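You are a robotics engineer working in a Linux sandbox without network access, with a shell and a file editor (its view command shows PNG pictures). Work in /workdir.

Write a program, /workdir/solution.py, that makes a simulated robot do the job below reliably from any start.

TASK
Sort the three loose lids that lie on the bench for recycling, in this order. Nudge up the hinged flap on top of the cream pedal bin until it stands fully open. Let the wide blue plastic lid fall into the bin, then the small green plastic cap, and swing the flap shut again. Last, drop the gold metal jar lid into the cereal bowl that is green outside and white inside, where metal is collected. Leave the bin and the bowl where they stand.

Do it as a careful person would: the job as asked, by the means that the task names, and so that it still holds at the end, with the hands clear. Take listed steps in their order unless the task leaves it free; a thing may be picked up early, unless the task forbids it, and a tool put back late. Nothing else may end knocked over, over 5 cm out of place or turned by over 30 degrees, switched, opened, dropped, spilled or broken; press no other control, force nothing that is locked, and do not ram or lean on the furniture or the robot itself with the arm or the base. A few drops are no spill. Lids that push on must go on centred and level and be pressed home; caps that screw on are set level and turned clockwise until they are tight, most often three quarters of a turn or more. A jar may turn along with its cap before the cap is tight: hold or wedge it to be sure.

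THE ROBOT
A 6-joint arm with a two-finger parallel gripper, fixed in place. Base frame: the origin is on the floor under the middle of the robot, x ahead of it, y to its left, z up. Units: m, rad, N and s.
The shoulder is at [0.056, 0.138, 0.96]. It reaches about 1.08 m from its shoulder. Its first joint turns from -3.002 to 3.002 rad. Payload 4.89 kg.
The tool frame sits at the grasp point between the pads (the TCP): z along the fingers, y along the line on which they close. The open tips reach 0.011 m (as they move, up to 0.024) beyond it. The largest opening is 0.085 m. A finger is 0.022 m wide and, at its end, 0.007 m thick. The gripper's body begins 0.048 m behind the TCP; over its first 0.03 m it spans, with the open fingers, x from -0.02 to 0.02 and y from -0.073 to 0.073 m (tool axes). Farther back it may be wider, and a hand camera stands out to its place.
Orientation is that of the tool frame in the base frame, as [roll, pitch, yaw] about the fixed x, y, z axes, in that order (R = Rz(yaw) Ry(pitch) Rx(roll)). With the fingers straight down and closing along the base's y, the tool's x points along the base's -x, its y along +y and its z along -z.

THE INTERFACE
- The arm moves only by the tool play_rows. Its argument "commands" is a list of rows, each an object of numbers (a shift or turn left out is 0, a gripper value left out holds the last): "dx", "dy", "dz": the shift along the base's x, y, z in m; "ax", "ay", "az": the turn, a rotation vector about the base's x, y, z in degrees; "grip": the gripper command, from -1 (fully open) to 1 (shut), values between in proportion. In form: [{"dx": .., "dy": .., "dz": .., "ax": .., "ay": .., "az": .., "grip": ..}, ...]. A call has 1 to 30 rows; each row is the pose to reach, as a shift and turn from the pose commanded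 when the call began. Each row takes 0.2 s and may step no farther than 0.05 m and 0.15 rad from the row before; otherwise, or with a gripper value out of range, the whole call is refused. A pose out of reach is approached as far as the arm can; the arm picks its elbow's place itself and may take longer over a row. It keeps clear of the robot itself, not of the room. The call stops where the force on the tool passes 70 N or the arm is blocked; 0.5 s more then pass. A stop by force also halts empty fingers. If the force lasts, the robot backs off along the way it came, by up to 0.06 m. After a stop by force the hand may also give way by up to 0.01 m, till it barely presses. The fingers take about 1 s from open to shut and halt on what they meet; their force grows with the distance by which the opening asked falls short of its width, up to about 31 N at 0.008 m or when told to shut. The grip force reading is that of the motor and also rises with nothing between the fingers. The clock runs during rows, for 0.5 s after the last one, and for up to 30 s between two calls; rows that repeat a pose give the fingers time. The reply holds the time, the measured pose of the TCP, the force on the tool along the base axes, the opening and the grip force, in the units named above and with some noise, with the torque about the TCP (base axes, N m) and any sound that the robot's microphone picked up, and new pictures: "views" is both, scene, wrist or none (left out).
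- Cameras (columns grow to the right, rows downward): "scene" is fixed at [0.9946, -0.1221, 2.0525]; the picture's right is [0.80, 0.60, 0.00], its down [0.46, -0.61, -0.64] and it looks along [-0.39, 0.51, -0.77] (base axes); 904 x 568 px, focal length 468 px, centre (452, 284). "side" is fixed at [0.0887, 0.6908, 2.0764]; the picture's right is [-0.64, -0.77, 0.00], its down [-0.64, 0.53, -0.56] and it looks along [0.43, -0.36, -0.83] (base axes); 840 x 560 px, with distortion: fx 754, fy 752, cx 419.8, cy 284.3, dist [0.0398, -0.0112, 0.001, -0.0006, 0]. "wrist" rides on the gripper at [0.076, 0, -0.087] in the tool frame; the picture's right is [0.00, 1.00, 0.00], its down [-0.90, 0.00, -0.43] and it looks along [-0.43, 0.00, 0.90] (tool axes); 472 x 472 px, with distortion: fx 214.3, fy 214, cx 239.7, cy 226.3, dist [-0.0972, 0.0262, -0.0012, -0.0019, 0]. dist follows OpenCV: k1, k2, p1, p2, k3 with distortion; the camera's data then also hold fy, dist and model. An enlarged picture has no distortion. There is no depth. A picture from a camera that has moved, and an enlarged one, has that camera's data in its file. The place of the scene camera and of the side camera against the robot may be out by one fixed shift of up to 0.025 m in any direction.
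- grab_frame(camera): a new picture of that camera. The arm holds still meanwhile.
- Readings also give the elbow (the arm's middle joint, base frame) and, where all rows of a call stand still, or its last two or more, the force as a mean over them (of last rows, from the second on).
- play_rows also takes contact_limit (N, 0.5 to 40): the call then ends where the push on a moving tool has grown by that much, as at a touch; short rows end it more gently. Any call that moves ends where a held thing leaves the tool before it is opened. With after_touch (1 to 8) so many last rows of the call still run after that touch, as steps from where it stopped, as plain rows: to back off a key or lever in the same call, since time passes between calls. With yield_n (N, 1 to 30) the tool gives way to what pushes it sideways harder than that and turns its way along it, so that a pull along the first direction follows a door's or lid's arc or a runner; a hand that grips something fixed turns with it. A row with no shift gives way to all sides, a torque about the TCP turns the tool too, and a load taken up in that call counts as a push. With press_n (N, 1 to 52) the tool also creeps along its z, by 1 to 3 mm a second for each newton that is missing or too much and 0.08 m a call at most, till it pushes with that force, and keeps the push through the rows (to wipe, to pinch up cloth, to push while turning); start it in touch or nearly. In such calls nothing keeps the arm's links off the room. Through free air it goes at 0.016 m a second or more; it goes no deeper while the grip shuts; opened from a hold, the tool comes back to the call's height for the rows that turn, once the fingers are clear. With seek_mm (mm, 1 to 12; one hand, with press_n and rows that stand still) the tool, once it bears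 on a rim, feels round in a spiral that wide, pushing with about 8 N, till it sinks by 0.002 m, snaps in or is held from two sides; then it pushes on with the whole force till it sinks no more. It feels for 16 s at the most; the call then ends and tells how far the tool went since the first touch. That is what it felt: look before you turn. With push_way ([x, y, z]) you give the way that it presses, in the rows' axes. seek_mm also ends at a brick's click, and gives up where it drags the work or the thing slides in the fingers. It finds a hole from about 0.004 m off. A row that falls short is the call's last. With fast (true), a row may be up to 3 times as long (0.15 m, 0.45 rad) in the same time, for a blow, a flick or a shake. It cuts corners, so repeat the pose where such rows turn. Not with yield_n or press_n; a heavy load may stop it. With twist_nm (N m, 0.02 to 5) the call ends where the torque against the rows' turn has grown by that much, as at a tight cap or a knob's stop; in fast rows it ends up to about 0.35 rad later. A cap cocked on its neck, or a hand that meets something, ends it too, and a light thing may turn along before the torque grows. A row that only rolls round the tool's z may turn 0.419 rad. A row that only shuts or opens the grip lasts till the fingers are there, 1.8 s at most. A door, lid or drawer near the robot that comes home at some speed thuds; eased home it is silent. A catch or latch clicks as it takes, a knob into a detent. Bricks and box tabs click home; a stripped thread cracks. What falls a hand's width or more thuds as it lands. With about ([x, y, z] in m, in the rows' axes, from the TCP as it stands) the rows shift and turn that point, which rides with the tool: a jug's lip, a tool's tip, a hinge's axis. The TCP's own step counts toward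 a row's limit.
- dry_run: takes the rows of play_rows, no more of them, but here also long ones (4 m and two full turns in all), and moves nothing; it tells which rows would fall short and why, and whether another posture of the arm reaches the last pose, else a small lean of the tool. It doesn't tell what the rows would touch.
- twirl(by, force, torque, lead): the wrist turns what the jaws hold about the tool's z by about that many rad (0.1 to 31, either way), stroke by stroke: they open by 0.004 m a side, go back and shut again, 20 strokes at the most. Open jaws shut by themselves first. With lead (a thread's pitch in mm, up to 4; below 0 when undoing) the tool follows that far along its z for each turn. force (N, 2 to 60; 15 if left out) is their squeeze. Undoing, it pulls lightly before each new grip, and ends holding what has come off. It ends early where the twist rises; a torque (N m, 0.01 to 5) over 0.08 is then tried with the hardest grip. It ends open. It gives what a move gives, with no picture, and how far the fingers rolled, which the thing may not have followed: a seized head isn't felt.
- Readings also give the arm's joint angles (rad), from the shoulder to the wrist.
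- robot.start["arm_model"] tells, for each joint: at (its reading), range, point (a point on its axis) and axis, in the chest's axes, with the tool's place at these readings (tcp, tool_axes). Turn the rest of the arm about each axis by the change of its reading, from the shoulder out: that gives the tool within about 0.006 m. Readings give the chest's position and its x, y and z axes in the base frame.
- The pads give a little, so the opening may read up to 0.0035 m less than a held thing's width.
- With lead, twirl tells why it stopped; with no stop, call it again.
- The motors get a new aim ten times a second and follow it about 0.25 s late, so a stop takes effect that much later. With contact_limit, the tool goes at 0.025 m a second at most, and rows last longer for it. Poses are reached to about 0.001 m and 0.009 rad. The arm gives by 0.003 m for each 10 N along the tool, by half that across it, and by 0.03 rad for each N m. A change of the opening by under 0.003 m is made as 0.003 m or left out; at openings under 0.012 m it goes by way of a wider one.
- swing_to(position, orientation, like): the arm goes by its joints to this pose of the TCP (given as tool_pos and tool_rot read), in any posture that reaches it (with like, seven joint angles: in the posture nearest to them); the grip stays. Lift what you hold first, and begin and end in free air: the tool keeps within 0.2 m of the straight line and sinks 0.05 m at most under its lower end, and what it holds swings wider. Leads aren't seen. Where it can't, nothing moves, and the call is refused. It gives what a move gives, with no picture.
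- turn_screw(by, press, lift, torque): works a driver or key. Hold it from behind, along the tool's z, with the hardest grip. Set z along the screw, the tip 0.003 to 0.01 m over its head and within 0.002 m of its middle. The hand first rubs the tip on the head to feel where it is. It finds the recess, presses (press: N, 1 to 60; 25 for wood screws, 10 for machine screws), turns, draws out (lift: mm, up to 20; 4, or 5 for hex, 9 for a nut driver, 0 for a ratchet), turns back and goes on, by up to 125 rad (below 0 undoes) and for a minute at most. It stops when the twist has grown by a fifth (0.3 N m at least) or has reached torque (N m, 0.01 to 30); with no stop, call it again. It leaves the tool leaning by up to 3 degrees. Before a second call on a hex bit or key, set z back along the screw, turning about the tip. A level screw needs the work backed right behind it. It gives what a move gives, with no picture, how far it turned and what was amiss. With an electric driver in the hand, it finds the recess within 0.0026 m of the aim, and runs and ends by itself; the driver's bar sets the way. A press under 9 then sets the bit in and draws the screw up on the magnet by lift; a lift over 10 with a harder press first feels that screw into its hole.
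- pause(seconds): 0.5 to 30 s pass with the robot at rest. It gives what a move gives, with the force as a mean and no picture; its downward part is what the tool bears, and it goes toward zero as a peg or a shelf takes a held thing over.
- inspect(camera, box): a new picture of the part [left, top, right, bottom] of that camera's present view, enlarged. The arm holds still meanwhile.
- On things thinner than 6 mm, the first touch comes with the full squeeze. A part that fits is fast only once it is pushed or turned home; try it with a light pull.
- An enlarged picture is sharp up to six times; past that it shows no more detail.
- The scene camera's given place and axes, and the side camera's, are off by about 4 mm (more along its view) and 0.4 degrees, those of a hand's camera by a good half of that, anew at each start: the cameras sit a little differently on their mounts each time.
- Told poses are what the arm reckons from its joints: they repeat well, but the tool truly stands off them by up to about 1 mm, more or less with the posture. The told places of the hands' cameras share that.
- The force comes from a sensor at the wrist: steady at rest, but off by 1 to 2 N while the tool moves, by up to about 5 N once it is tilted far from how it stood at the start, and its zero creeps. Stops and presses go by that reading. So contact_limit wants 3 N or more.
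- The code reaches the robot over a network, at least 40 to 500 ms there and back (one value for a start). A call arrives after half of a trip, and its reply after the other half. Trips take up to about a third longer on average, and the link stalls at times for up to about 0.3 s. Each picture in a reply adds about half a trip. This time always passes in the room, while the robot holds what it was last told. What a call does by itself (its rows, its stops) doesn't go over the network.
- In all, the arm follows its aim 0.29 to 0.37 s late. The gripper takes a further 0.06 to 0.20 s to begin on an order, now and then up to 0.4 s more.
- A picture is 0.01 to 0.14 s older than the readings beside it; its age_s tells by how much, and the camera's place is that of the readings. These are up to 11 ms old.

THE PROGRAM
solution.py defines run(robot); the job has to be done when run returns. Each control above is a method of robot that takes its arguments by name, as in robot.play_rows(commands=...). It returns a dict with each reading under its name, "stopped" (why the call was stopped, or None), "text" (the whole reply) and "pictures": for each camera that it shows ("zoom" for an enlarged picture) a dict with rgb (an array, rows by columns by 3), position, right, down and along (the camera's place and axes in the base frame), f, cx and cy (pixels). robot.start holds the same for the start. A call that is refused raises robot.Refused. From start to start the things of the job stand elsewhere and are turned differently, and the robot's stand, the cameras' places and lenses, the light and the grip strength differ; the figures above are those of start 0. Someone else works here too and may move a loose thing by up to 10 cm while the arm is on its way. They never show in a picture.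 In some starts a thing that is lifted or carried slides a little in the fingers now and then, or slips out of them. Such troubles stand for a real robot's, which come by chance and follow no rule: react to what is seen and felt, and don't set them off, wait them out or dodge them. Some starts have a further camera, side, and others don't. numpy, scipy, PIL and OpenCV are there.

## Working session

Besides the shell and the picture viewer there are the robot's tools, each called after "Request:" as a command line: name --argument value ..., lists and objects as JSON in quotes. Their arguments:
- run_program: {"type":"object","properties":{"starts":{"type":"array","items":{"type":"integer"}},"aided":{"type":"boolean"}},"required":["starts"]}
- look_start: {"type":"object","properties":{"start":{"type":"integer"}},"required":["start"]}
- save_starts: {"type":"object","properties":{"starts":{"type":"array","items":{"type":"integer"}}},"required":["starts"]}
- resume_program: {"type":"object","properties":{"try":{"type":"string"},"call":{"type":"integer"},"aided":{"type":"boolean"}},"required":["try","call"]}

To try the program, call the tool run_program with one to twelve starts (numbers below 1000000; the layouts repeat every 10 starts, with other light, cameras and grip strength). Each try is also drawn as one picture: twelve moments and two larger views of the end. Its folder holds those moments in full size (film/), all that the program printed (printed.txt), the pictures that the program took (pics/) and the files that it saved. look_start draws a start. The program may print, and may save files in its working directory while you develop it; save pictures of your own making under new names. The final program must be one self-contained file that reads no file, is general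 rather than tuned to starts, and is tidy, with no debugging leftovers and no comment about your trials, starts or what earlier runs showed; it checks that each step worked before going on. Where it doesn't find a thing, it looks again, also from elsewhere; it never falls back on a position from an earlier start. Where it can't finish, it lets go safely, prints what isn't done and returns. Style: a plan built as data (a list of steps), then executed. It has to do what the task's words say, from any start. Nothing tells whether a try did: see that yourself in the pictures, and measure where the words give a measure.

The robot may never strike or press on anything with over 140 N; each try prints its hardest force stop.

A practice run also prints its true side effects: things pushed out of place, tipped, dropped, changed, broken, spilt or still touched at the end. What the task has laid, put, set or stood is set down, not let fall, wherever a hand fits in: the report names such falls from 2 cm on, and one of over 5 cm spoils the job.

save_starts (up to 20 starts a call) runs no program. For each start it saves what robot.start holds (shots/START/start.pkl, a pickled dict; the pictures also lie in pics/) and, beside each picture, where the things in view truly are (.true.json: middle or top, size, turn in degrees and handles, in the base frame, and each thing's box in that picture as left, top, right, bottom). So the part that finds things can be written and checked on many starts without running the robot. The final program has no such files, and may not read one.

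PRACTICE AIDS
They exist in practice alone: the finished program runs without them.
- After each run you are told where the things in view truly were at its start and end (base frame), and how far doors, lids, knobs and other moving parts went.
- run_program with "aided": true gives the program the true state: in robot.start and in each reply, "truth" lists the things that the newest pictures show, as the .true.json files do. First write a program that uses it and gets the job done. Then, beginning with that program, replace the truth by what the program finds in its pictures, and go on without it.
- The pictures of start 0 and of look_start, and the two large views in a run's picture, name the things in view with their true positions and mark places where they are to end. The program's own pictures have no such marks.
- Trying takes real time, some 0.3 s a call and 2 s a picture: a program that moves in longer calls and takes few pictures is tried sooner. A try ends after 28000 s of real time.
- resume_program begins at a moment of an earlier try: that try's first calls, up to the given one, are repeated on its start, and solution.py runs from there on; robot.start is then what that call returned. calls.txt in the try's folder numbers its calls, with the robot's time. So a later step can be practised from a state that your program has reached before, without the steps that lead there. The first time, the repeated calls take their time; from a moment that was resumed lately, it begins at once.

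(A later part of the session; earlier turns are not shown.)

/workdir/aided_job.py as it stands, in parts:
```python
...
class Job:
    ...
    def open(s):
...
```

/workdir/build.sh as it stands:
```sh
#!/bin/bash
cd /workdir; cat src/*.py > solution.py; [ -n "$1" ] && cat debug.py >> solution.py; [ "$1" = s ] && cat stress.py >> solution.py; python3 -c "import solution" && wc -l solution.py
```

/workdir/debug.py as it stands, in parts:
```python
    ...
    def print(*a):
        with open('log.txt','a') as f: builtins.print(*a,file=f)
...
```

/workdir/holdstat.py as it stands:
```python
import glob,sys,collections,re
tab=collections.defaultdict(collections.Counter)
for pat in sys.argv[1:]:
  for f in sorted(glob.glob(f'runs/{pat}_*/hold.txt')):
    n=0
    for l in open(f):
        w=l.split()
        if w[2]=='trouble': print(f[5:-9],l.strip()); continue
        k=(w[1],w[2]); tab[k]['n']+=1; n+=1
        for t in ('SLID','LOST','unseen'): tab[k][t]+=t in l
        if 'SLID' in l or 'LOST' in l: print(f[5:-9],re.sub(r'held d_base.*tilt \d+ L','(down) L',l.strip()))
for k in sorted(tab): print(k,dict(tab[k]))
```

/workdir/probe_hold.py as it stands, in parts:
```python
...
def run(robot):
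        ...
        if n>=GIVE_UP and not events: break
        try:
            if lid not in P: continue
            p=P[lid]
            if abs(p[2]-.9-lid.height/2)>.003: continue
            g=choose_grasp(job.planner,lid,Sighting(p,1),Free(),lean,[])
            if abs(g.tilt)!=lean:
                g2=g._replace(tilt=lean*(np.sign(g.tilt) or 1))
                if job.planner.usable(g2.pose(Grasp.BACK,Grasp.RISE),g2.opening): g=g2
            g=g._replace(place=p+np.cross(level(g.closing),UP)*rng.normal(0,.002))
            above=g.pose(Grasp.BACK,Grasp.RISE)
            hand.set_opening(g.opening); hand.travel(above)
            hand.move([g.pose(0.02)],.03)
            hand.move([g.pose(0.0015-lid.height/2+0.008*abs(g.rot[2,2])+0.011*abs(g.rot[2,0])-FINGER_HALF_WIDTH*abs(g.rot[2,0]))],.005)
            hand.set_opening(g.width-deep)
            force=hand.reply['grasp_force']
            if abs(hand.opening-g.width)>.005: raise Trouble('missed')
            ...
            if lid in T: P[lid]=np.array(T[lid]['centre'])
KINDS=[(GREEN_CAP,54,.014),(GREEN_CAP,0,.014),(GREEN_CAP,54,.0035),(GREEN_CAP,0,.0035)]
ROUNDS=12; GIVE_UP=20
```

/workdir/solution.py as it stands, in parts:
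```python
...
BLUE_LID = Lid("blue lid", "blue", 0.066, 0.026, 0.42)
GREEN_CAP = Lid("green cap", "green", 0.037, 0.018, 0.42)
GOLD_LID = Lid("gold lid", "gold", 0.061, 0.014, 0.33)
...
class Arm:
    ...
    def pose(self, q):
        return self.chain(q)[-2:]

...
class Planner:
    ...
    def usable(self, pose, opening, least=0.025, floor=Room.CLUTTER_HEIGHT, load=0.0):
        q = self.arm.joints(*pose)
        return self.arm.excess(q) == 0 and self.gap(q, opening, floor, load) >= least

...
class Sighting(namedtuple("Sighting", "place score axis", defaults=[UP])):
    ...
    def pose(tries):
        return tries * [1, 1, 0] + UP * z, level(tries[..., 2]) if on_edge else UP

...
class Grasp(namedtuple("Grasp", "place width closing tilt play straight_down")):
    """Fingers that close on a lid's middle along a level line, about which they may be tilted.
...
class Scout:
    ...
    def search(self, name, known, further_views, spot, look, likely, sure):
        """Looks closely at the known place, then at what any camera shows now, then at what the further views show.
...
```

```bash
cd /workdir && ./build.sh && python3 holdstat.py 046 | sed 's/d_tool \[[^]]*\]//; s/046_start//; s/ green//'; head -5 runs/046_start423/hold.txt
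```

```text
1279 solution.py
100 1 54/14 at [-6.5, 0.2, 16.8] z 0.9241 f 32 (down) LOST by 0.03 up, moved [99.0, 3.0, 6.0] tilt 156
101 1 54/3 at [-4.7, 0.3, 18.9] z 0.9239 f 8 (down) LOST by 0.12 up, moved [-3.0, -7.0, 0.0] tilt 0
101 3 54/14 at [-3.6, 0.5, 20.2] z 0.9237 f 28 LOST by 0.12 up, moved [-15.0, 20.0, 0.0] tilt 180
101 5 54/3 at [-3.4, -0.0, 20.3] z 0.9237 f 8 LOST by 0.13 up, moved [13.0, -16.0, 0.0] tilt 180
101 17 0/3 at [1.2, -0.1, 15.8] z 0.9248 f 8 LOST by 0.30 up, moved [0.0, -1.0, 0.0] tilt 180
101 18 54/14 at [-4.6, 0.9, 18.4] z 0.9236 f 27 LOST by 0.14 up, moved [5.0, 1.0, 0.0] tilt 180
101 21 54/14 at [-2.3, -0.1, 22.3] z 0.9240 f 28 LOST by 0.15 up, moved [-4.0, 4.0, 0.0] tilt 180
101 24 54/14 at [-7.4, -0.3, 15.1] z 0.9238 f 28 SLID d_base [-2.8, 2.3, 0.3]  tilt 177
101 25 0/3 at [-0.3, -0.1, 16.4] z 0.9254 f 8 LOST by 0.08 up, moved [-1.0, 2.0, 0.0] tilt 180
101 29 54/14 at [-5.3, 0.3, 17.7] z 0.9236 f 28 (down) LOST by 0.09 up, moved [35.0, -41.0, 0.0] tilt 180
101 32 54/3 at [-4.6, 0.3, 18.7] z 0.9237 f 11 LOST by 0.23 up, moved [-1.0, 3.0, 0.0] tilt 180
101 35 0/14 at [0.3, -0.0, 15.8] z 0.9248 f 28 LOST by 0.12 up, moved [14.0, -22.0, 0.0] tilt 180
101 38 54/3 at [-5.7, 0.5, 17.3] z 0.9237 f 10 (down) LOST by 0.16 up, moved [-7.0, 10.0, 0.0] tilt 180
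101 39 0/3 at [0.5, 0.5, 15.5] z 0.9245 f 8 LOST by 0.06 up, moved [-1.0, 0.0, 0.0] tilt 180
101 42 54/3 at [-4.3, -0.1, 18.9] z 0.9236 f 8 (down) LOST by 0.03 up, moved [1.0, 0.0, 0.0] tilt 180
101 44 54/3 at [-4.7, 0.2, 17.9] z 0.9233 f 8 LOST by 0.30 up, moved [0.0, -8.0, 0.0] tilt 180
113 1 54/3 at [-5.0, -0.6, 18.1] z 0.9237 f 5 LOST by 0.10 up, moved [-23.0, 15.0, 0.0] tilt 180
113 4 54/3 at [-5.9, 0.4, 17.4] z 0.9240 f 8 LOST by 0.30 up, moved [0.0, -1.0, 0.0] tilt 180
113 8 54/3 at [-6.6, 0.2, 16.2] z 0.9239 f 6 LOST by 0.17 up, moved [1.0, 0.0, 0.0] tilt 180
113 18 0/14 at [-0.5, -0.5, 16.2] z 0.9252 f 25 LOST by 0.21 up, moved [0.0, 1.0, 0.0] tilt 180
113 21 0/3 at [0.8, 0.8, 15.7] z 0.9247 f 6 LOST by 0.11 up, moved [-2.0, 0.0, 0.0] tilt 180
113 22 54/3 at [-3.9, -0.1, 21.3] z 0.9246 f 7 LOST by 0.06 up, moved [1.0, 2.0, 0.0] tilt 180
113 27 0/3 at [-1.5, -0.3, 15.5] z 0.9245 f 5 LOST by 0.11 up, moved [-24.0, -31.0, 0.0] tilt 180
113 31 54/14 at [-3.1, 0.3, 21.1] z 0.9240 f 24 (down) LOST by 0.03 up, moved [-21.0, -42.0, 0.0] tilt 180
113 43 54/3 at [-4.1, -0.4, 20.2] z 0.9241 f 5 LOST by 0.30 up, moved [0.0, -8.0, 9.0] tilt 90
204 0 54/14 at [-4.0, 0.0, 20.0] z 0.9239 f 29 (down) LOST by 0.18 up, moved [26.0, -14.0, 0.0] tilt 0
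204 5 54/14 at [-5.9, 0.2, 17.3] z 0.9240 f 29 LOST by 0.13 up, moved [-44.0, -36.0, 0.0] tilt 180
204 6 0/14 at [0.9, 0.1, 16.0] z 0.9250 f 28 LOST by 0.21 up, moved [-22.0, -7.0, 0.0] tilt 180
204 16 54/3 at [-6.4, -0.8, 17.8] z 0.9246 f 7 LOST by 0.26 up, moved [-2.0, -2.0, 0.0] tilt 180
204 25 54/3 at [-5.7, 0.2, 17.7] z 0.9241 f 8 LOST by 0.22 up, moved [-2.0, 0.0, 0.0] tilt 180
204 31 0/3 at [0.1, 0.2, 15.9] z 0.9249 f 5 LOST by 0.07 up, moved [0.0, 0.0, 0.0] tilt 180
204 33 0/3 at [-3.6, -0.1, 16.2] z 0.9252 f 4 SLID d_base [-0.1, 0.1, -12.5]  tilt 180
204 34 54/3 at [-4.4, 0.1, 20.4] z 0.9246 f 8 (down) LOST by 0.13 up, moved [0.0, -2.0, 0.0] tilt 180
204 36 0/14 at [-1.5, 0.1, 16.0] z 0.9250 f 29 (down) LOST by 0.02 up, moved [4.0, 7.0, 0.0] tilt 180
204 39 54/3 at [-3.1, 0.2, 21.9] z 0.9243 f 6 LOST by 0.09 up, moved [0.0, 0.0, 0.0] tilt 180
204 40 54/3 at [-5.9, -0.5, 16.5] z 0.9235 f 7 LOST by 0.14 up, moved [2.0, -13.0, 0.0] tilt 180
204 45 0/14 at [-0.5, -0.1, 15.7] z 0.9247 f 29 LOST by 0.24 up, moved [-12.0, -18.0, 0.0] tilt 0
317 6 0/14 at [0.8, 0.6, 15.7] z 0.9247 f 42 SLID d_base [-2.1, -1.2, -8.6]  tilt 0
317 11 54/14 at [-6.5, 0.3, 16.7] z 0.9240 f 42 LOST by 0.07 up, moved [-6.0, 1.0, 0.0] tilt 0
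317 12 54/14 at [-4.9, -0.8, 19.1] z 0.9242 f 41 (down) LOST by 0.05 up, moved [79.0, -11.0, 8.0] tilt 148
423 0 54/3 at [-5.4, -0.1, 18.4] z 0.9242 f 6 LOST by 0.08 up, moved [34.0, -42.0, 0.0] tilt 180
423 9 54/14 at [-5.9, 0.3, 17.1] z 0.9238 f 24 LOST by 0.27 up, moved [-23.0, 12.0, 0.0] tilt 180
423 10 54/3 at [-3.7, -0.3, 20.4] z 0.9240 f 6 SLID d_base [-0.1, 0.1, -4.1]  tilt 180
423 15 54/3 at [-5.0, -0.1, 18.7] z 0.9241 f 6 LOST by 0.28 up, moved [-4.0, 3.0, 0.0] tilt 180
423 18 54/3 at [-4.2, 0.1, 19.8] z 0.9240 f 4 (down) LOST by 0.16 up, moved [-3.0, -59.0, 0.0] tilt 0
423 21 54/14 at [-8.0, -0.2, 13.9] z 0.9237 f 24 LOST by 0.15 up, moved [-57.0, 88.0, 0.0] tilt 180
423 23 54/3 at [-4.3, -0.2, 19.4] z 0.9239 f 6 LOST by 0.30 up, moved [0.0, -1.0, 0.0] tilt 180
423 35 54/3 at [-4.5, -0.0, 18.9] z 0.9238 f 7 (down) LOST by 0.07 up, moved [-25.0, -59.0, 0.0] tilt 180
423 39 54/3 at [-5.5, 0.5, 17.5] z 0.9238 f 6 (down) LOST by 0.02 up, moved [-1.0, 0.0, 0.0] tilt 180
423 41 0/3 at [1.7, 0.3, 15.6] z 0.9246 f 6 (down) LOST by 0.18 up, moved [-1.0, 0.0, 0.0] tilt 180
423 42 54/3 at [-4.1, -0.4, 20.2] z 0.9242 f 7 LOST by 0.24 up, moved [52.0, 151.0, 0.0] tilt 0
423 46 0/3 at [4.7, -0.3, 15.6] z 0.9246 f 5 LOST by 0.30 up, moved [-24.0, 60.0, 0.0] tilt 180
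423 47 54/3 at [-5.3, -0.1, 18.9] z 0.9244 f 6 (down) LOST by 0.16 up, moved [24.0, -61.0, 0.0] tilt 180
424 7 0/3 at [-3.2, -0.3, 16.3] z 0.9253 f 9 LOST by 0.18 up, moved [133.0, -14.0, 8.0] tilt 151
428 5 0/14 at [0.1, -0.2, 15.7] z 0.9247 f 28 SLID d_base [0.2, 2.6, -294.9]  tilt 167 LOST by 0.29 up, moved [-3.0, 3.0, 0.0] tilt 180
428 7 54/3 at [-6.5, -0.6, 16.5] z 0.9240 f 11 LOST by 0.21 up, moved [-23.0, -10.0, 0.0] tilt 180
428 17 54/14 at [-4.4, 0.2, 18.4] z 0.9234 f 28 (down) LOST by 0.04 up, moved [-7.0, 2.0, 0.0] tilt 180
428 23 54/14 at [-4.6, -0.3, 19.1] z 0.9240 f 28 (down) LOST by 0.02 up, moved [1.0, 6.0, 0.0] tilt 180
428 29 54/14 at [-5.5, 0.2, 18.3] z 0.9242 f 28 LOST by 0.18 up, moved [31.0, -6.0, 0.0] tilt 180
428 33 0/3 at [-4.9, 0.1, 15.5] z 0.9245 f 10 LOST by 0.19 up, moved [13.0, -13.0, 0.0] tilt 180
428 34 54/14 at [-3.5, 0.2, 21.5] z 0.9244 f 28 LOST by 0.10 up, moved [-1.0, -3.0, 0.0] tilt 180
428 40 54/3 at [-4.2, 0.1, 21.2] z 0.9248 f 10 LOST by 0.17 up, moved [13.0, 19.0, 0.0] tilt 180
428 43 54/14 at [-4.2, 0.3, 20.0] z 0.9242 f 27 (down) LOST by 0.13 up, moved [-3.0, -1.0, 0.0] tilt 180
428 45 54/3 at [-6.0, -0.1, 17.0] z 0.9238 f 8 (down) LOST by 0.02 up, moved [5.0, 3.0, 0.0] tilt 180
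428 47 0/3 at [-2.3, 0.0, 15.1] z 0.9241 f 11 SLID d_base [-3.1, -0.7, -6.5]  tilt 173
531 0 54/3 at [-5.5, -0.1, 19.2] z 0.9247 f 10 LOST by 0.28 up, moved [-44.0, 56.0, 0.0] tilt 180
531 13 0/14 at [-1.0, -0.3, 15.6] z 0.9246 f 36 LOST by 0.23 up, moved [-12.0, 26.0, 0.0] tilt 0
531 17 0/14 at [-0.6, -0.5, 15.5] z 0.9245 f 36 LOST by 0.26 up, moved [-24.0, -12.0, 0.0] tilt 180
531 27 54/3 at [-5.0, 0.4, 19.6] z 0.9246 f 10 LOST by 0.11 up, moved [2.0, -1.0, 9.0] tilt 90
533 6 54/3 at [-5.7, 0.3, 17.6] z 0.9240 f 7 (down) LOST by 0.02 up, moved [2.0, 0.0, 0.0] tilt 0
533 7 54/14 at [-5.3, -0.1, 18.8] z 0.9243 f 28 LOST by 0.25 up, moved [-461.0, 348.0, -900.0] tilt 180
535 2 0/3 at [1.5, -0.5, 16.3] z 0.9253 f 11 LOST by 0.21 up, moved [1.0, 1.0, 0.0] tilt 0
535 9 0/3 at [-1.8, 0.0, 16.4] z 0.9254 f 12 LOST by 0.30 up, moved [-74.0, 36.0, 0.0] tilt 180
535 23 0/3 at [-2.2, -0.6, 16.2] z 0.9252 f 9 LOST by 0.06 up, moved [1.0, -1.0, 0.0] tilt 180
535 37 0/3 at [1.4, 0.1, 16.0] z 0.9250 f 9 LOST by 0.10 up, moved [3.0, 0.0, 0.0] tilt 180
539 1 0/14 at [-2.0, -0.2, 15.7] z 0.9247 f 32 (down) LOST by 0.17 up, moved [-170.0, 98.0, 6.0] tilt 157
('green', '0/14') {'n': 86, 'SLID': 2, 'LOST': 9, 'unseen': 0}
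('green', '0/3') {'n': 85, 'SLID': 2, 'LOST': 14, 'unseen': 0}
('green', '18/3') {'n': 1, 'SLID': 0, 'LOST': 0, 'unseen': 0}
('green', '36/14') {'n': 1, 'SLID': 0, 'LOST': 0, 'unseen': 0}
('green', '54/14') {'n': 87, 'SLID': 1, 'LOST': 18, 'unseen': 0}
('green', '54/3') {'n': 85, 'SLID': 1, 'LOST': 30, 'unseen': 0}
0 green 54/3 at [-5.4, -0.1, 18.4] z 0.9242 f 6 LOST by 0.08 up, moved [34.0, -42.0, 0.0] tilt 180
1 green 0/3 at [-0.7, 1.7, 25.6] z 0.9346 f 6 held d_base [-1.7, -1.2, 0.5] d_tool [0.9, -1.9, -0.5] tilt 179 
2 green 54/14 at [-4.5, 0.1, 19.5] z 0.9241 f 25 held d_base [-0.2, 0.2, 0.5] d_tool [0.2, 0.0, -0.5] tilt 180 
3 green 0/14 at [-1.5, 0.4, 15.6] z 0.9246 f 25 held d_base [-0.1, -0.4, 0.4] d_tool [-0.1, -0.4, -0.4] tilt 180 
4 green 0/14 at [2.8, 0.0, 16.4] z 0.9254 f 25 held d_base [0.1, 0.4, -0.2] d_tool [0.1, 0.4, 0.2] tilt 179 
```

```bash
cd /workdir && cat > holdstat2.py <<'E'
import glob,sys,collections,re,numpy as np
tab=collections.defaultdict(lambda:[0,0,[]])
for pat in sys.argv[1:]:
  for f in sorted(glob.glob(f'runs/{pat}_*/hold.txt')):
    up={}
    for l in open(f):
        w=l.split()
        if w[2]=='trouble': continue
        kind=w[2].replace('/14','').replace('/0','') if pat<'047' else w[2]
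        k=(w[1],kind,up.get(w[1],'up')); t=tab[k]; t[0]+=1
        if 'LOST' in l:
            t[1]+=1; m=re.search(r'moved (\[.*?\]|None)',l).group(1); t[2].append(999 if m=='None' else int(np.hypot(*eval(m)[:2])))
        tl=re.findall(r'tilt (\d+)',l)
        if tl: up[w[1]]='up' if int(tl[-1])<90 else 'down'
for k in sorted(tab): print(k,'%d/%d'%(tab[k][1],tab[k][0]),sorted(tab[k][2]))
E
python3 holdstat2.py 043 044 045 046
python3 - <<'E'
s=open('/workdir/probe_hold.py').read()
s=s.replace("KINDS=[(GREEN_CAP,54,.014),(GREEN_CAP,0,.014),(GREEN_CAP,54,.0035),(GREEN_CAP,0,.0035)]","KINDS=[(BLUE_LID,54,.014),(BLUE_LID,0,.014),(GOLD_LID,18,.014),(GOLD_LID,0,.014)]")
s=s.replace("ROUNDS=12; GIVE_UP=20","ROUNDS=12; GIVE_UP=48")
s=s.replace("job.planner.usable(g2.pose(Grasp.BACK,Grasp.RISE),g2.opening): g=g2","job.planner.usable(g2.pose(Grasp.BACK,Grasp.RISE),g2.opening) and job.planner.usable(g2.pose(0,.3),g2.opening): g=g2")
open('/workdir/probe_hold.py','w').write(s)
E
cat src/*.py probe_hold.py > solution.py; python3 -c "import solution"
```

```text
Traceback (most recent call last):
  File "/workdir/holdstat2.py", line 12, in <module>
    t[1]+=1; m=re.search(r'moved (\[.*?\]|None)',l).group(1); t[2].append(999 if m=='None' else int(np.hypot(*eval(m)[:2])))
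               ^^^^^^^^^^^^^^^^^^^^^^^^^^^^^^^^^^^^^^^^^^
AttributeError: 'NoneType' object has no attribute 'group'
```

Request:
run_program --starts '[423,533,539,101,113,531,426,100]' --aided true

```text
start 423: the program ran to its end; ended at 1099 s after 542 calls; force stops 0; side effects: none; picture: runs/047_start423/film.png
truly, at the start (base frame, m): pedal bin lid middle [0.674, 0.132, 1.263], turned to -0.0 degrees (shut 0.0, open 94.0); lid middle [0.73, -0.35, 0.913], turned -90.0 degrees; pedal bin middle [0.674, 0.131, 1.072], turned 176.0 degrees; lid middle [0.69, -0.15, 0.909], turned -90.0 degrees; lid middle [0.73, -0.25, 0.907], turned -90.0 degrees; cereal bowl middle [0.927, -0.249, 0.934], turned 66.0 degrees; pedal middle [0.684, 0.281, 0.939], turned to -0.0 degrees (shut 0.0, open 6.0)
truly, at the end (base frame, m): pedal bin lid middle [0.674, 0.132, 1.263], turned to -0.0 degrees (shut 0.0, open 94.0); lid middle [0.728, -0.347, 0.913], turned -80.0 degrees; pedal bin middle [0.674, 0.131, 1.072], turned 176.0 degrees; lid middle [0.69, -0.15, 0.909], turned -90.0 degrees; lid middle [0.736, -0.249, 0.907], turned -79.0 degrees; cereal bowl middle [0.927, -0.249, 0.934], turned 66.0 degrees; mug middle [0.91, -0.48, 0.947], turned 110.0 degrees; sink stopper middle [1.06, -0.43, 0.917], turned -90.0 degrees; kitchen scale tare button middle [1.114, -0.245, 0.919], slid to -0.0 (shut 0.0, open 0.002)
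truly, parts that move: pedal bin lid turns from 0 (shut) to 94 (open) degrees: -0 at the start, -0 to -0 on the way, -0 at the end; pedal turns from 0 (shut) to 6 (open) degrees: -0 at the start, -0 to -0 on the way, -0 at the end; kitchen scale tare button slides from 0 (shut) to 2 (open) mm: -0 at the start, -0 to -0 on the way, -0 at the end; cutlery drawer slides from 0 (shut) to 380 (open) mm: 0.1 at the start, 0.1 to 0.1 on the way, 0.1 at the end; towel drawer slides from 0 (shut) to 380 (open) mm: 0 at the start, 0 to 0 on the way, 0 at the end

start 533: the program ran to its end; ended at 1127 s after 537 calls; force stops 0; side effects: none; picture: runs/047_start533/film.png
truly, at the start (base frame, m): pedal bin lid middle [0.674, 0.132, 1.263], turned to -0.0 degrees (shut 0.0, open 94.0); lid middle [0.73, -0.35, 0.913], turned -90.0 degrees; pedal bin middle [0.674, 0.131, 1.072], turned 176.0 degrees; lid middle [0.69, -0.15, 0.909], turned -90.0 degrees; lid middle [0.73, -0.25, 0.907], turned -90.0 degrees; cereal bowl middle [0.927, -0.249, 0.934], turned 66.0 degrees; pedal middle [0.684, 0.281, 0.939], turned to -0.0 degrees (shut 0.0, open 6.0)
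truly, at the end (base frame, m): pedal bin lid middle [0.674, 0.132, 1.263], turned to -0.0 degrees (shut 0.0, open 94.0); lid middle [0.729, -0.352, 0.913], turned -94.0 degrees; pedal bin middle [0.674, 0.131, 1.072], turned 176.0 degrees; lid middle [0.69, -0.15, 0.909], turned -90.0 degrees; lid middle [0.729, -0.241, 0.907], turned -80.0 degrees; cereal bowl middle [0.927, -0.249, 0.934], turned 66.0 degrees; mug middle [0.91, -0.48, 0.947], turned 110.0 degrees; kitchen scale tare button middle [1.114, -0.245, 0.919], slid to -0.0 (shut 0.0, open 0.002); sink stopper middle [1.06, -0.43, 0.917], turned -90.0 degrees; mug middle [0.9, 0.12, 0.947], turned -120.0 degrees
truly, parts that move: pedal bin lid turns from 0 (shut) to 94 (open) degrees: -0 at the start, -0 to -0 on the way, -0 at the end; pedal turns from 0 (shut) to 6 (open) degrees: -0 at the start, -0 to -0 on the way, -0 at the end; kitchen scale tare button slides from 0 (shut) to 2 (open) mm: -0 at the start, -0 to -0 on the way, -0 at the end; cutlery drawer slides from 0 (shut) to 380 (open) mm: 0.1 at the start, 0.1 to 0.1 on the way, 0.1 at the end; towel drawer slides from 0 (shut) to 380 (open) mm: 0 at the start, 0 to 0 on the way, 0 at the end

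start 539: the program ran to its end; ended at 1034 s after 534 calls; force stops 0; side effects: none; picture: runs/047_start539/film.png
truly, at the start (base frame, m): pedal bin lid middle [0.445, 0.517, 1.263], turned to -0.0 degrees (shut 0.0, open 94.0); lid middle [0.799, 0.163, 0.913], turned -45.0 degrees; pedal bin middle [0.445, 0.516, 1.072], turned -135.0 degrees; lid middle [0.629, 0.276, 0.909], turned -45.0 degrees; lid middle [0.728, 0.233, 0.907], turned -45.0 degrees; cereal bowl middle [0.849, 0.438, 0.934], turned 42.0 degrees
truly, at the end (base frame, m): pedal bin lid middle [0.445, 0.517, 1.263], turned to -0.0 degrees (shut 0.0, open 94.0); lid middle [0.813, 0.167, 0.913], turned 68.0 degrees; pedal bin middle [0.445, 0.516, 1.072], turned -135.0 degrees; lid middle [0.629, 0.276, 0.909], turned -45.0 degrees; lid middle [0.6, 0.219, 0.907], turned 158.0 degrees; cereal bowl middle [0.849, 0.438, 0.934], turned 42.0 degrees; mug middle [1.018, 0.198, 0.947], turned 155.0 degrees; sink stopper middle [1.089, 0.339, 0.917], turned -45.0 degrees; kitchen scale tare button middle [0.996, 0.508, 0.919], slid to -0.0 (shut 0.0, open 0.002)
truly, parts that move: pedal bin lid turns from 0 (shut) to 94 (open) degrees: -0 at the start, -0 to -0 on the way, -0 at the end; kitchen scale tare button slides from 0 (shut) to 2 (open) mm: -0 at the start, -0 to -0 on the way, -0 at the end; cutlery drawer slides from 0 (shut) to 380 (open) mm: 0.1 at the start, 0.1 to 0.1 on the way, 0.1 at the end; towel drawer slides from 0 (shut) to 380 (open) mm: 0 at the start, 0 to 0 on the way, 0 at the end; kettle lid turns from 0 (shut) to 82 (open) degrees: -0 at the start, -0 to -0 on the way, -0 at the end

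start 101: the program ran to its end; ended at 912 s after 464 calls; force stops 0; side effects: none; picture: runs/047_start101/film.png
truly, at the start (base frame, m): pedal bin lid middle [0.623, -0.268, 1.263], turned to -0.0 degrees (shut 0.0, open 94.0); lid middle [0.269, -0.622, 0.913], turned -135.0 degrees; pedal bin middle [0.622, -0.269, 1.072], turned 135.0 degrees; lid middle [0.382, -0.453, 0.909], turned -135.0 degrees; lid middle [0.339, -0.552, 0.907], turned -135.0 degrees; cereal bowl middle [0.61, -0.578, 0.934], turned 126.0 degrees; pedal middle [0.728, -0.163, 0.939], turned to -0.0 degrees (shut 0.0, open 6.0)
truly, at the end (base frame, m): pedal bin lid middle [0.623, -0.268, 1.263], turned to -0.0 degrees (shut 0.0, open 94.0); lid middle [0.268, -0.62, 0.913], turned 25.0 degrees; pedal bin middle [0.622, -0.269, 1.072], turned 135.0 degrees; lid middle [0.382, -0.453, 0.909], turned -135.0 degrees; lid middle [0.314, -0.543, 0.907], turned -149.0 degrees; cereal bowl middle [0.61, -0.578, 0.934], turned 126.0 degrees; mug middle [0.304, -0.841, 0.947], turned 65.0 degrees; sink stopper middle [0.445, -0.912, 0.917], turned -135.0 degrees; teaspoon middle [0.0, -0.849, 0.907], turned -135.0 degrees; kitchen scale tare button middle [0.614, -0.82, 0.919], slid to -0.0 (shut 0.0, open 0.002)
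truly, parts that move: pedal bin lid turns from 0 (shut) to 94 (open) degrees: -0 at the start, -0 to -0 on the way, -0 at the end; pedal turns from 0 (shut) to 6 (open) degrees: -0 at the start, -0 to -0 on the way, -0 at the end; cutlery drawer slides from 0 (shut) to 380 (open) mm: 0.1 at the start, 0.1 to 0.1 on the way, 0.1 at the end; kitchen scale tare button slides from 0 (shut) to 2 (open) mm: -0 at the start, -0 to -0 on the way, -0 at the end

start 113: the program ran to its end; ended at 1088 s after 539 calls; force stops 0; side effects: none; picture: runs/047_start113/film.png
truly, at the start (base frame, m): pedal bin lid middle [0.674, 0.132, 1.263], turned to -0.0 degrees (shut 0.0, open 94.0); lid middle [0.73, -0.35, 0.913], turned -90.0 degrees; pedal bin middle [0.674, 0.131, 1.072], turned 176.0 degrees; lid middle [0.69, -0.15, 0.909], turned -90.0 degrees; lid middle [0.73, -0.25, 0.907], turned -90.0 degrees; cereal bowl middle [0.927, -0.249, 0.934], turned 66.0 degrees; pedal middle [0.684, 0.281, 0.939], turned to -0.0 degrees (shut 0.0, open 6.0)
truly, at the end (base frame, m): pedal bin lid middle [0.674, 0.132, 1.263], turned to -0.0 degrees (shut 0.0, open 94.0); lid middle [0.719, -0.328, 0.913], turned -71.0 degrees; pedal bin middle [0.674, 0.131, 1.072], turned 176.0 degrees; lid middle [0.69, -0.15, 0.909], turned -90.0 degrees; lid middle [0.732, -0.25, 0.907], turned -60.0 degrees; cereal bowl middle [0.927, -0.249, 0.934], turned 66.0 degrees; mug middle [0.91, -0.48, 0.947], turned 110.0 degrees; sink stopper middle [1.06, -0.43, 0.917], turned -90.0 degrees; cutlery drawer middle [0.786, -0.505, 0.746], slid to 0.0001 (shut 0.0, open 0.38); teaspoon middle [0.7, -0.7, 0.907], turned -90.0 degrees; kitchen scale tare button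 middle [1.114, -0.245, 0.919], slid to -0.0 (shut 0.0, open 0.002)
truly, parts that move: pedal bin lid turns from 0 (shut) to 94 (open) degrees: -0 at the start, -0 to -0 on the way, -0 at the end; pedal turns from 0 (shut) to 6 (open) degrees: -0 at the start, -0 to -0 on the way, -0 at the end; kitchen scale tare button slides from 0 (shut) to 2 (open) mm: -0 at the start, -0 to -0 on the way, -0 at the end; cutlery drawer slides from 0 (shut) to 380 (open) mm: 0.1 at the start, 0.1 to 0.1 on the way, 0.1 at the end; towel drawer slides from 0 (shut) to 380 (open) mm: 0 at the start, 0 to 0 on the way, 0 at the end

start 531: the program ran to its end; ended at 1070 s after 487 calls; force stops 0; side effects: none; picture: runs/047_start531/film.png
truly, at the start (base frame, m): pedal bin lid middle [0.623, -0.268, 1.263], turned to -0.0 degrees (shut 0.0, open 94.0); lid middle [0.269, -0.622, 0.913], turned -135.0 degrees; pedal bin middle [0.622, -0.269, 1.072], turned 135.0 degrees; lid middle [0.382, -0.453, 0.909], turned -135.0 degrees; lid middle [0.339, -0.552, 0.907], turned -135.0 degrees; cereal bowl middle [0.61, -0.578, 0.934], turned 126.0 degrees; pedal middle [0.728, -0.163, 0.939], turned to -0.0 degrees (shut 0.0, open 6.0)
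truly, at the end (base frame, m): pedal bin lid middle [0.623, -0.268, 1.263], turned to -0.0 degrees (shut 0.0, open 94.0); lid middle [0.27, -0.64, 0.913], turned -104.0 degrees; pedal bin middle [0.622, -0.269, 1.072], turned 135.0 degrees; lid middle [0.382, -0.453, 0.909], turned -135.0 degrees; lid middle [0.338, -0.539, 0.907], turned -129.0 degrees; cereal bowl middle [0.61, -0.578, 0.934], turned 126.0 degrees; mug middle [0.304, -0.841, 0.947], turned 65.0 degrees; sink stopper middle [0.445, -0.912, 0.917], turned -135.0 degrees; teaspoon middle [0.0, -0.849, 0.907], turned -135.0 degrees; kitchen scale tare button middle [0.614, -0.82, 0.919], slid to -0.0 (shut 0.0, open 0.002)
truly, parts that move: pedal bin lid turns from 0 (shut) to 94 (open) degrees: -0 at the start, -0 to -0 on the way, -0 at the end; pedal turns from 0 (shut) to 6 (open) degrees: -0 at the start, -0 to -0 on the way, -0 at the end; kitchen scale tare button slides from 0 (shut) to 2 (open) mm: -0 at the start, -0 to -0 on the way, -0 at the end; cutlery drawer slides from 0 (shut) to 380 (open) mm: 0.1 at the start, 0.1 to 0.1 on the way, 0.1 at the end; towel drawer slides from 0 (shut) to 380 (open) mm: 0 at the start, 0 to 0 on the way, 0 at the end

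start 426: the program ran to its end; ended at 1087 s after 572 calls; force stops 0; side effects: none; picture: runs/047_start426/film.png
truly, at the start (base frame, m): pedal bin lid middle [0.672, 0.05, 1.263], turned to -0.0 degrees (shut 0.0, open 94.0); lid middle [0.73, -0.5, 0.913], turned -90.0 degrees; pedal bin middle [0.672, 0.051, 1.072], turned -10.0 degrees; lid middle [0.69, -0.3, 0.909], turned -90.0 degrees; lid middle [0.73, -0.4, 0.907], turned -90.0 degrees; cereal bowl middle [0.938, -0.405, 0.934], turned -43.0 degrees; pedal middle [0.646, -0.097, 0.939], turned to -0.0 degrees (shut 0.0, open 6.0)
truly, at the end (base frame, m): pedal bin lid middle [0.672, 0.05, 1.263], turned to -0.0 degrees (shut 0.0, open 94.0); lid middle [0.73, -0.487, 0.913], turned -90.0 degrees; pedal bin middle [0.672, 0.051, 1.072], turned -10.0 degrees; lid middle [0.69, -0.3, 0.909], turned -90.0 degrees; lid middle [0.737, -0.386, 0.907], turned 141.0 degrees; cereal bowl middle [0.938, -0.405, 0.934], turned -43.0 degrees; pedal middle [0.646, -0.097, 0.939], turned to -0.0 degrees (shut 0.0, open 6.0); mug middle [0.91, -0.63, 0.947], turned 110.0 degrees; kitchen scale tare button middle [1.114, -0.395, 0.919], slid to -0.0 (shut 0.0, open 0.002); sink stopper middle [1.06, -0.58, 0.917], turned -90.0 degrees; mug middle [0.9, -0.03, 0.947], turned -120.0 degrees
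truly, parts that move: pedal bin lid turns from 0 (shut) to 94 (open) degrees: -0 at the start, -0 to -0 on the way, -0 at the end; pedal turns from 0 (shut) to 6 (open) degrees: -0 at the start, -0 to -0 on the way, -0 at the end; kitchen scale tare button slides from 0 (shut) to 2 (open) mm: -0 at the start, -0 to -0 on the way, -0 at the end; cutlery drawer slides from 0 (shut) to 380 (open) mm: 0.1 at the start, 0.1 to 0.1 on the way, 0.1 at the end; towel drawer slides from 0 (shut) to 380 (open) mm: 0 at the start, 0 to 0 on the way, 0 at the end

start 100: the program ran to its end; ended at 1291 s after 568 calls; force stops 0; side effects: none; picture: runs/047_start100/film.png
truly, at the start (base frame, m): pedal bin lid middle [0.48, 0.482, 1.263], turned to -0.0 degrees (shut 0.0, open 94.0); lid middle [0.834, 0.127, 0.913], turned -45.0 degrees; pedal bin middle [0.481, 0.481, 1.072], turned -135.0 degrees; lid middle [0.665, 0.24, 0.909], turned -45.0 degrees; lid middle [0.764, 0.198, 0.907], turned -45.0 degrees; cereal bowl middle [0.938, 0.351, 0.934], turned 68.0 degrees
truly, at the end (base frame, m): 
truly, parts that move: pedal bin lid turns from 0 (shut) to 94 (open) degrees: -0 at the start, -0 to -0 on the way, -0 at the end; kitchen scale tare button slides from 0 (shut) to 2 (open) mm: -0 at the start, -0 to -0 on the way, -0 at the end; cutlery drawer slides from 0 (shut) to 380 (open) mm: 0.1 at the start, 0.1 to 0.1 on the way, 0.1 at the end; towel drawer slides from 0 (shut) to 380 (open) mm: 0 at the start, 0 to 0 on the way, 0 at the end
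```

```bash
cd /workdir && ./build.sh && python3 holdstat2.py 047; grep -c SLID runs/047*/hold.txt | tr '\n' ' '; grep -h trouble runs/047*/hold.txt | cut -d' ' -f2- | cut -c1-60 | sort | uniq -c
```

```text
1279 solution.py
('blue', '0/14', 'down') 4/21 [0, 0, 23, 26]
('blue', '0/14', 'up') 2/60 [58, 158]
('blue', '18/14', 'down') 0/1 []
('blue', '18/14', 'up') 1/12 [8]
('blue', '54/14', 'down') 4/24 [1, 6, 7, 999]
('blue', '54/14', 'up') 10/71 [4, 7, 9, 13, 19, 35, 42, 49, 107, 166]
('gold', '0/14', 'down') 3/19 [1, 1, 18]
('gold', '0/14', 'up') 2/70 [22, 196]
('gold', '18/14', 'down') 4/17 [2, 9, 11, 128]
('gold', '18/14', 'up') 10/73 [4, 4, 6, 17, 17, 19, 19, 189, 999, 999]
runs/047_start100/hold.txt:4 runs/047_start101/hold.txt:4 runs/047_start113/hold.txt:8 runs/047_start423/hold.txt:6 runs/047_start426/hold.txt:3 runs/047_start531/hold.txt:5 runs/047_start533/hold.txt:7 runs/047_start539/hold.txt:2 
```

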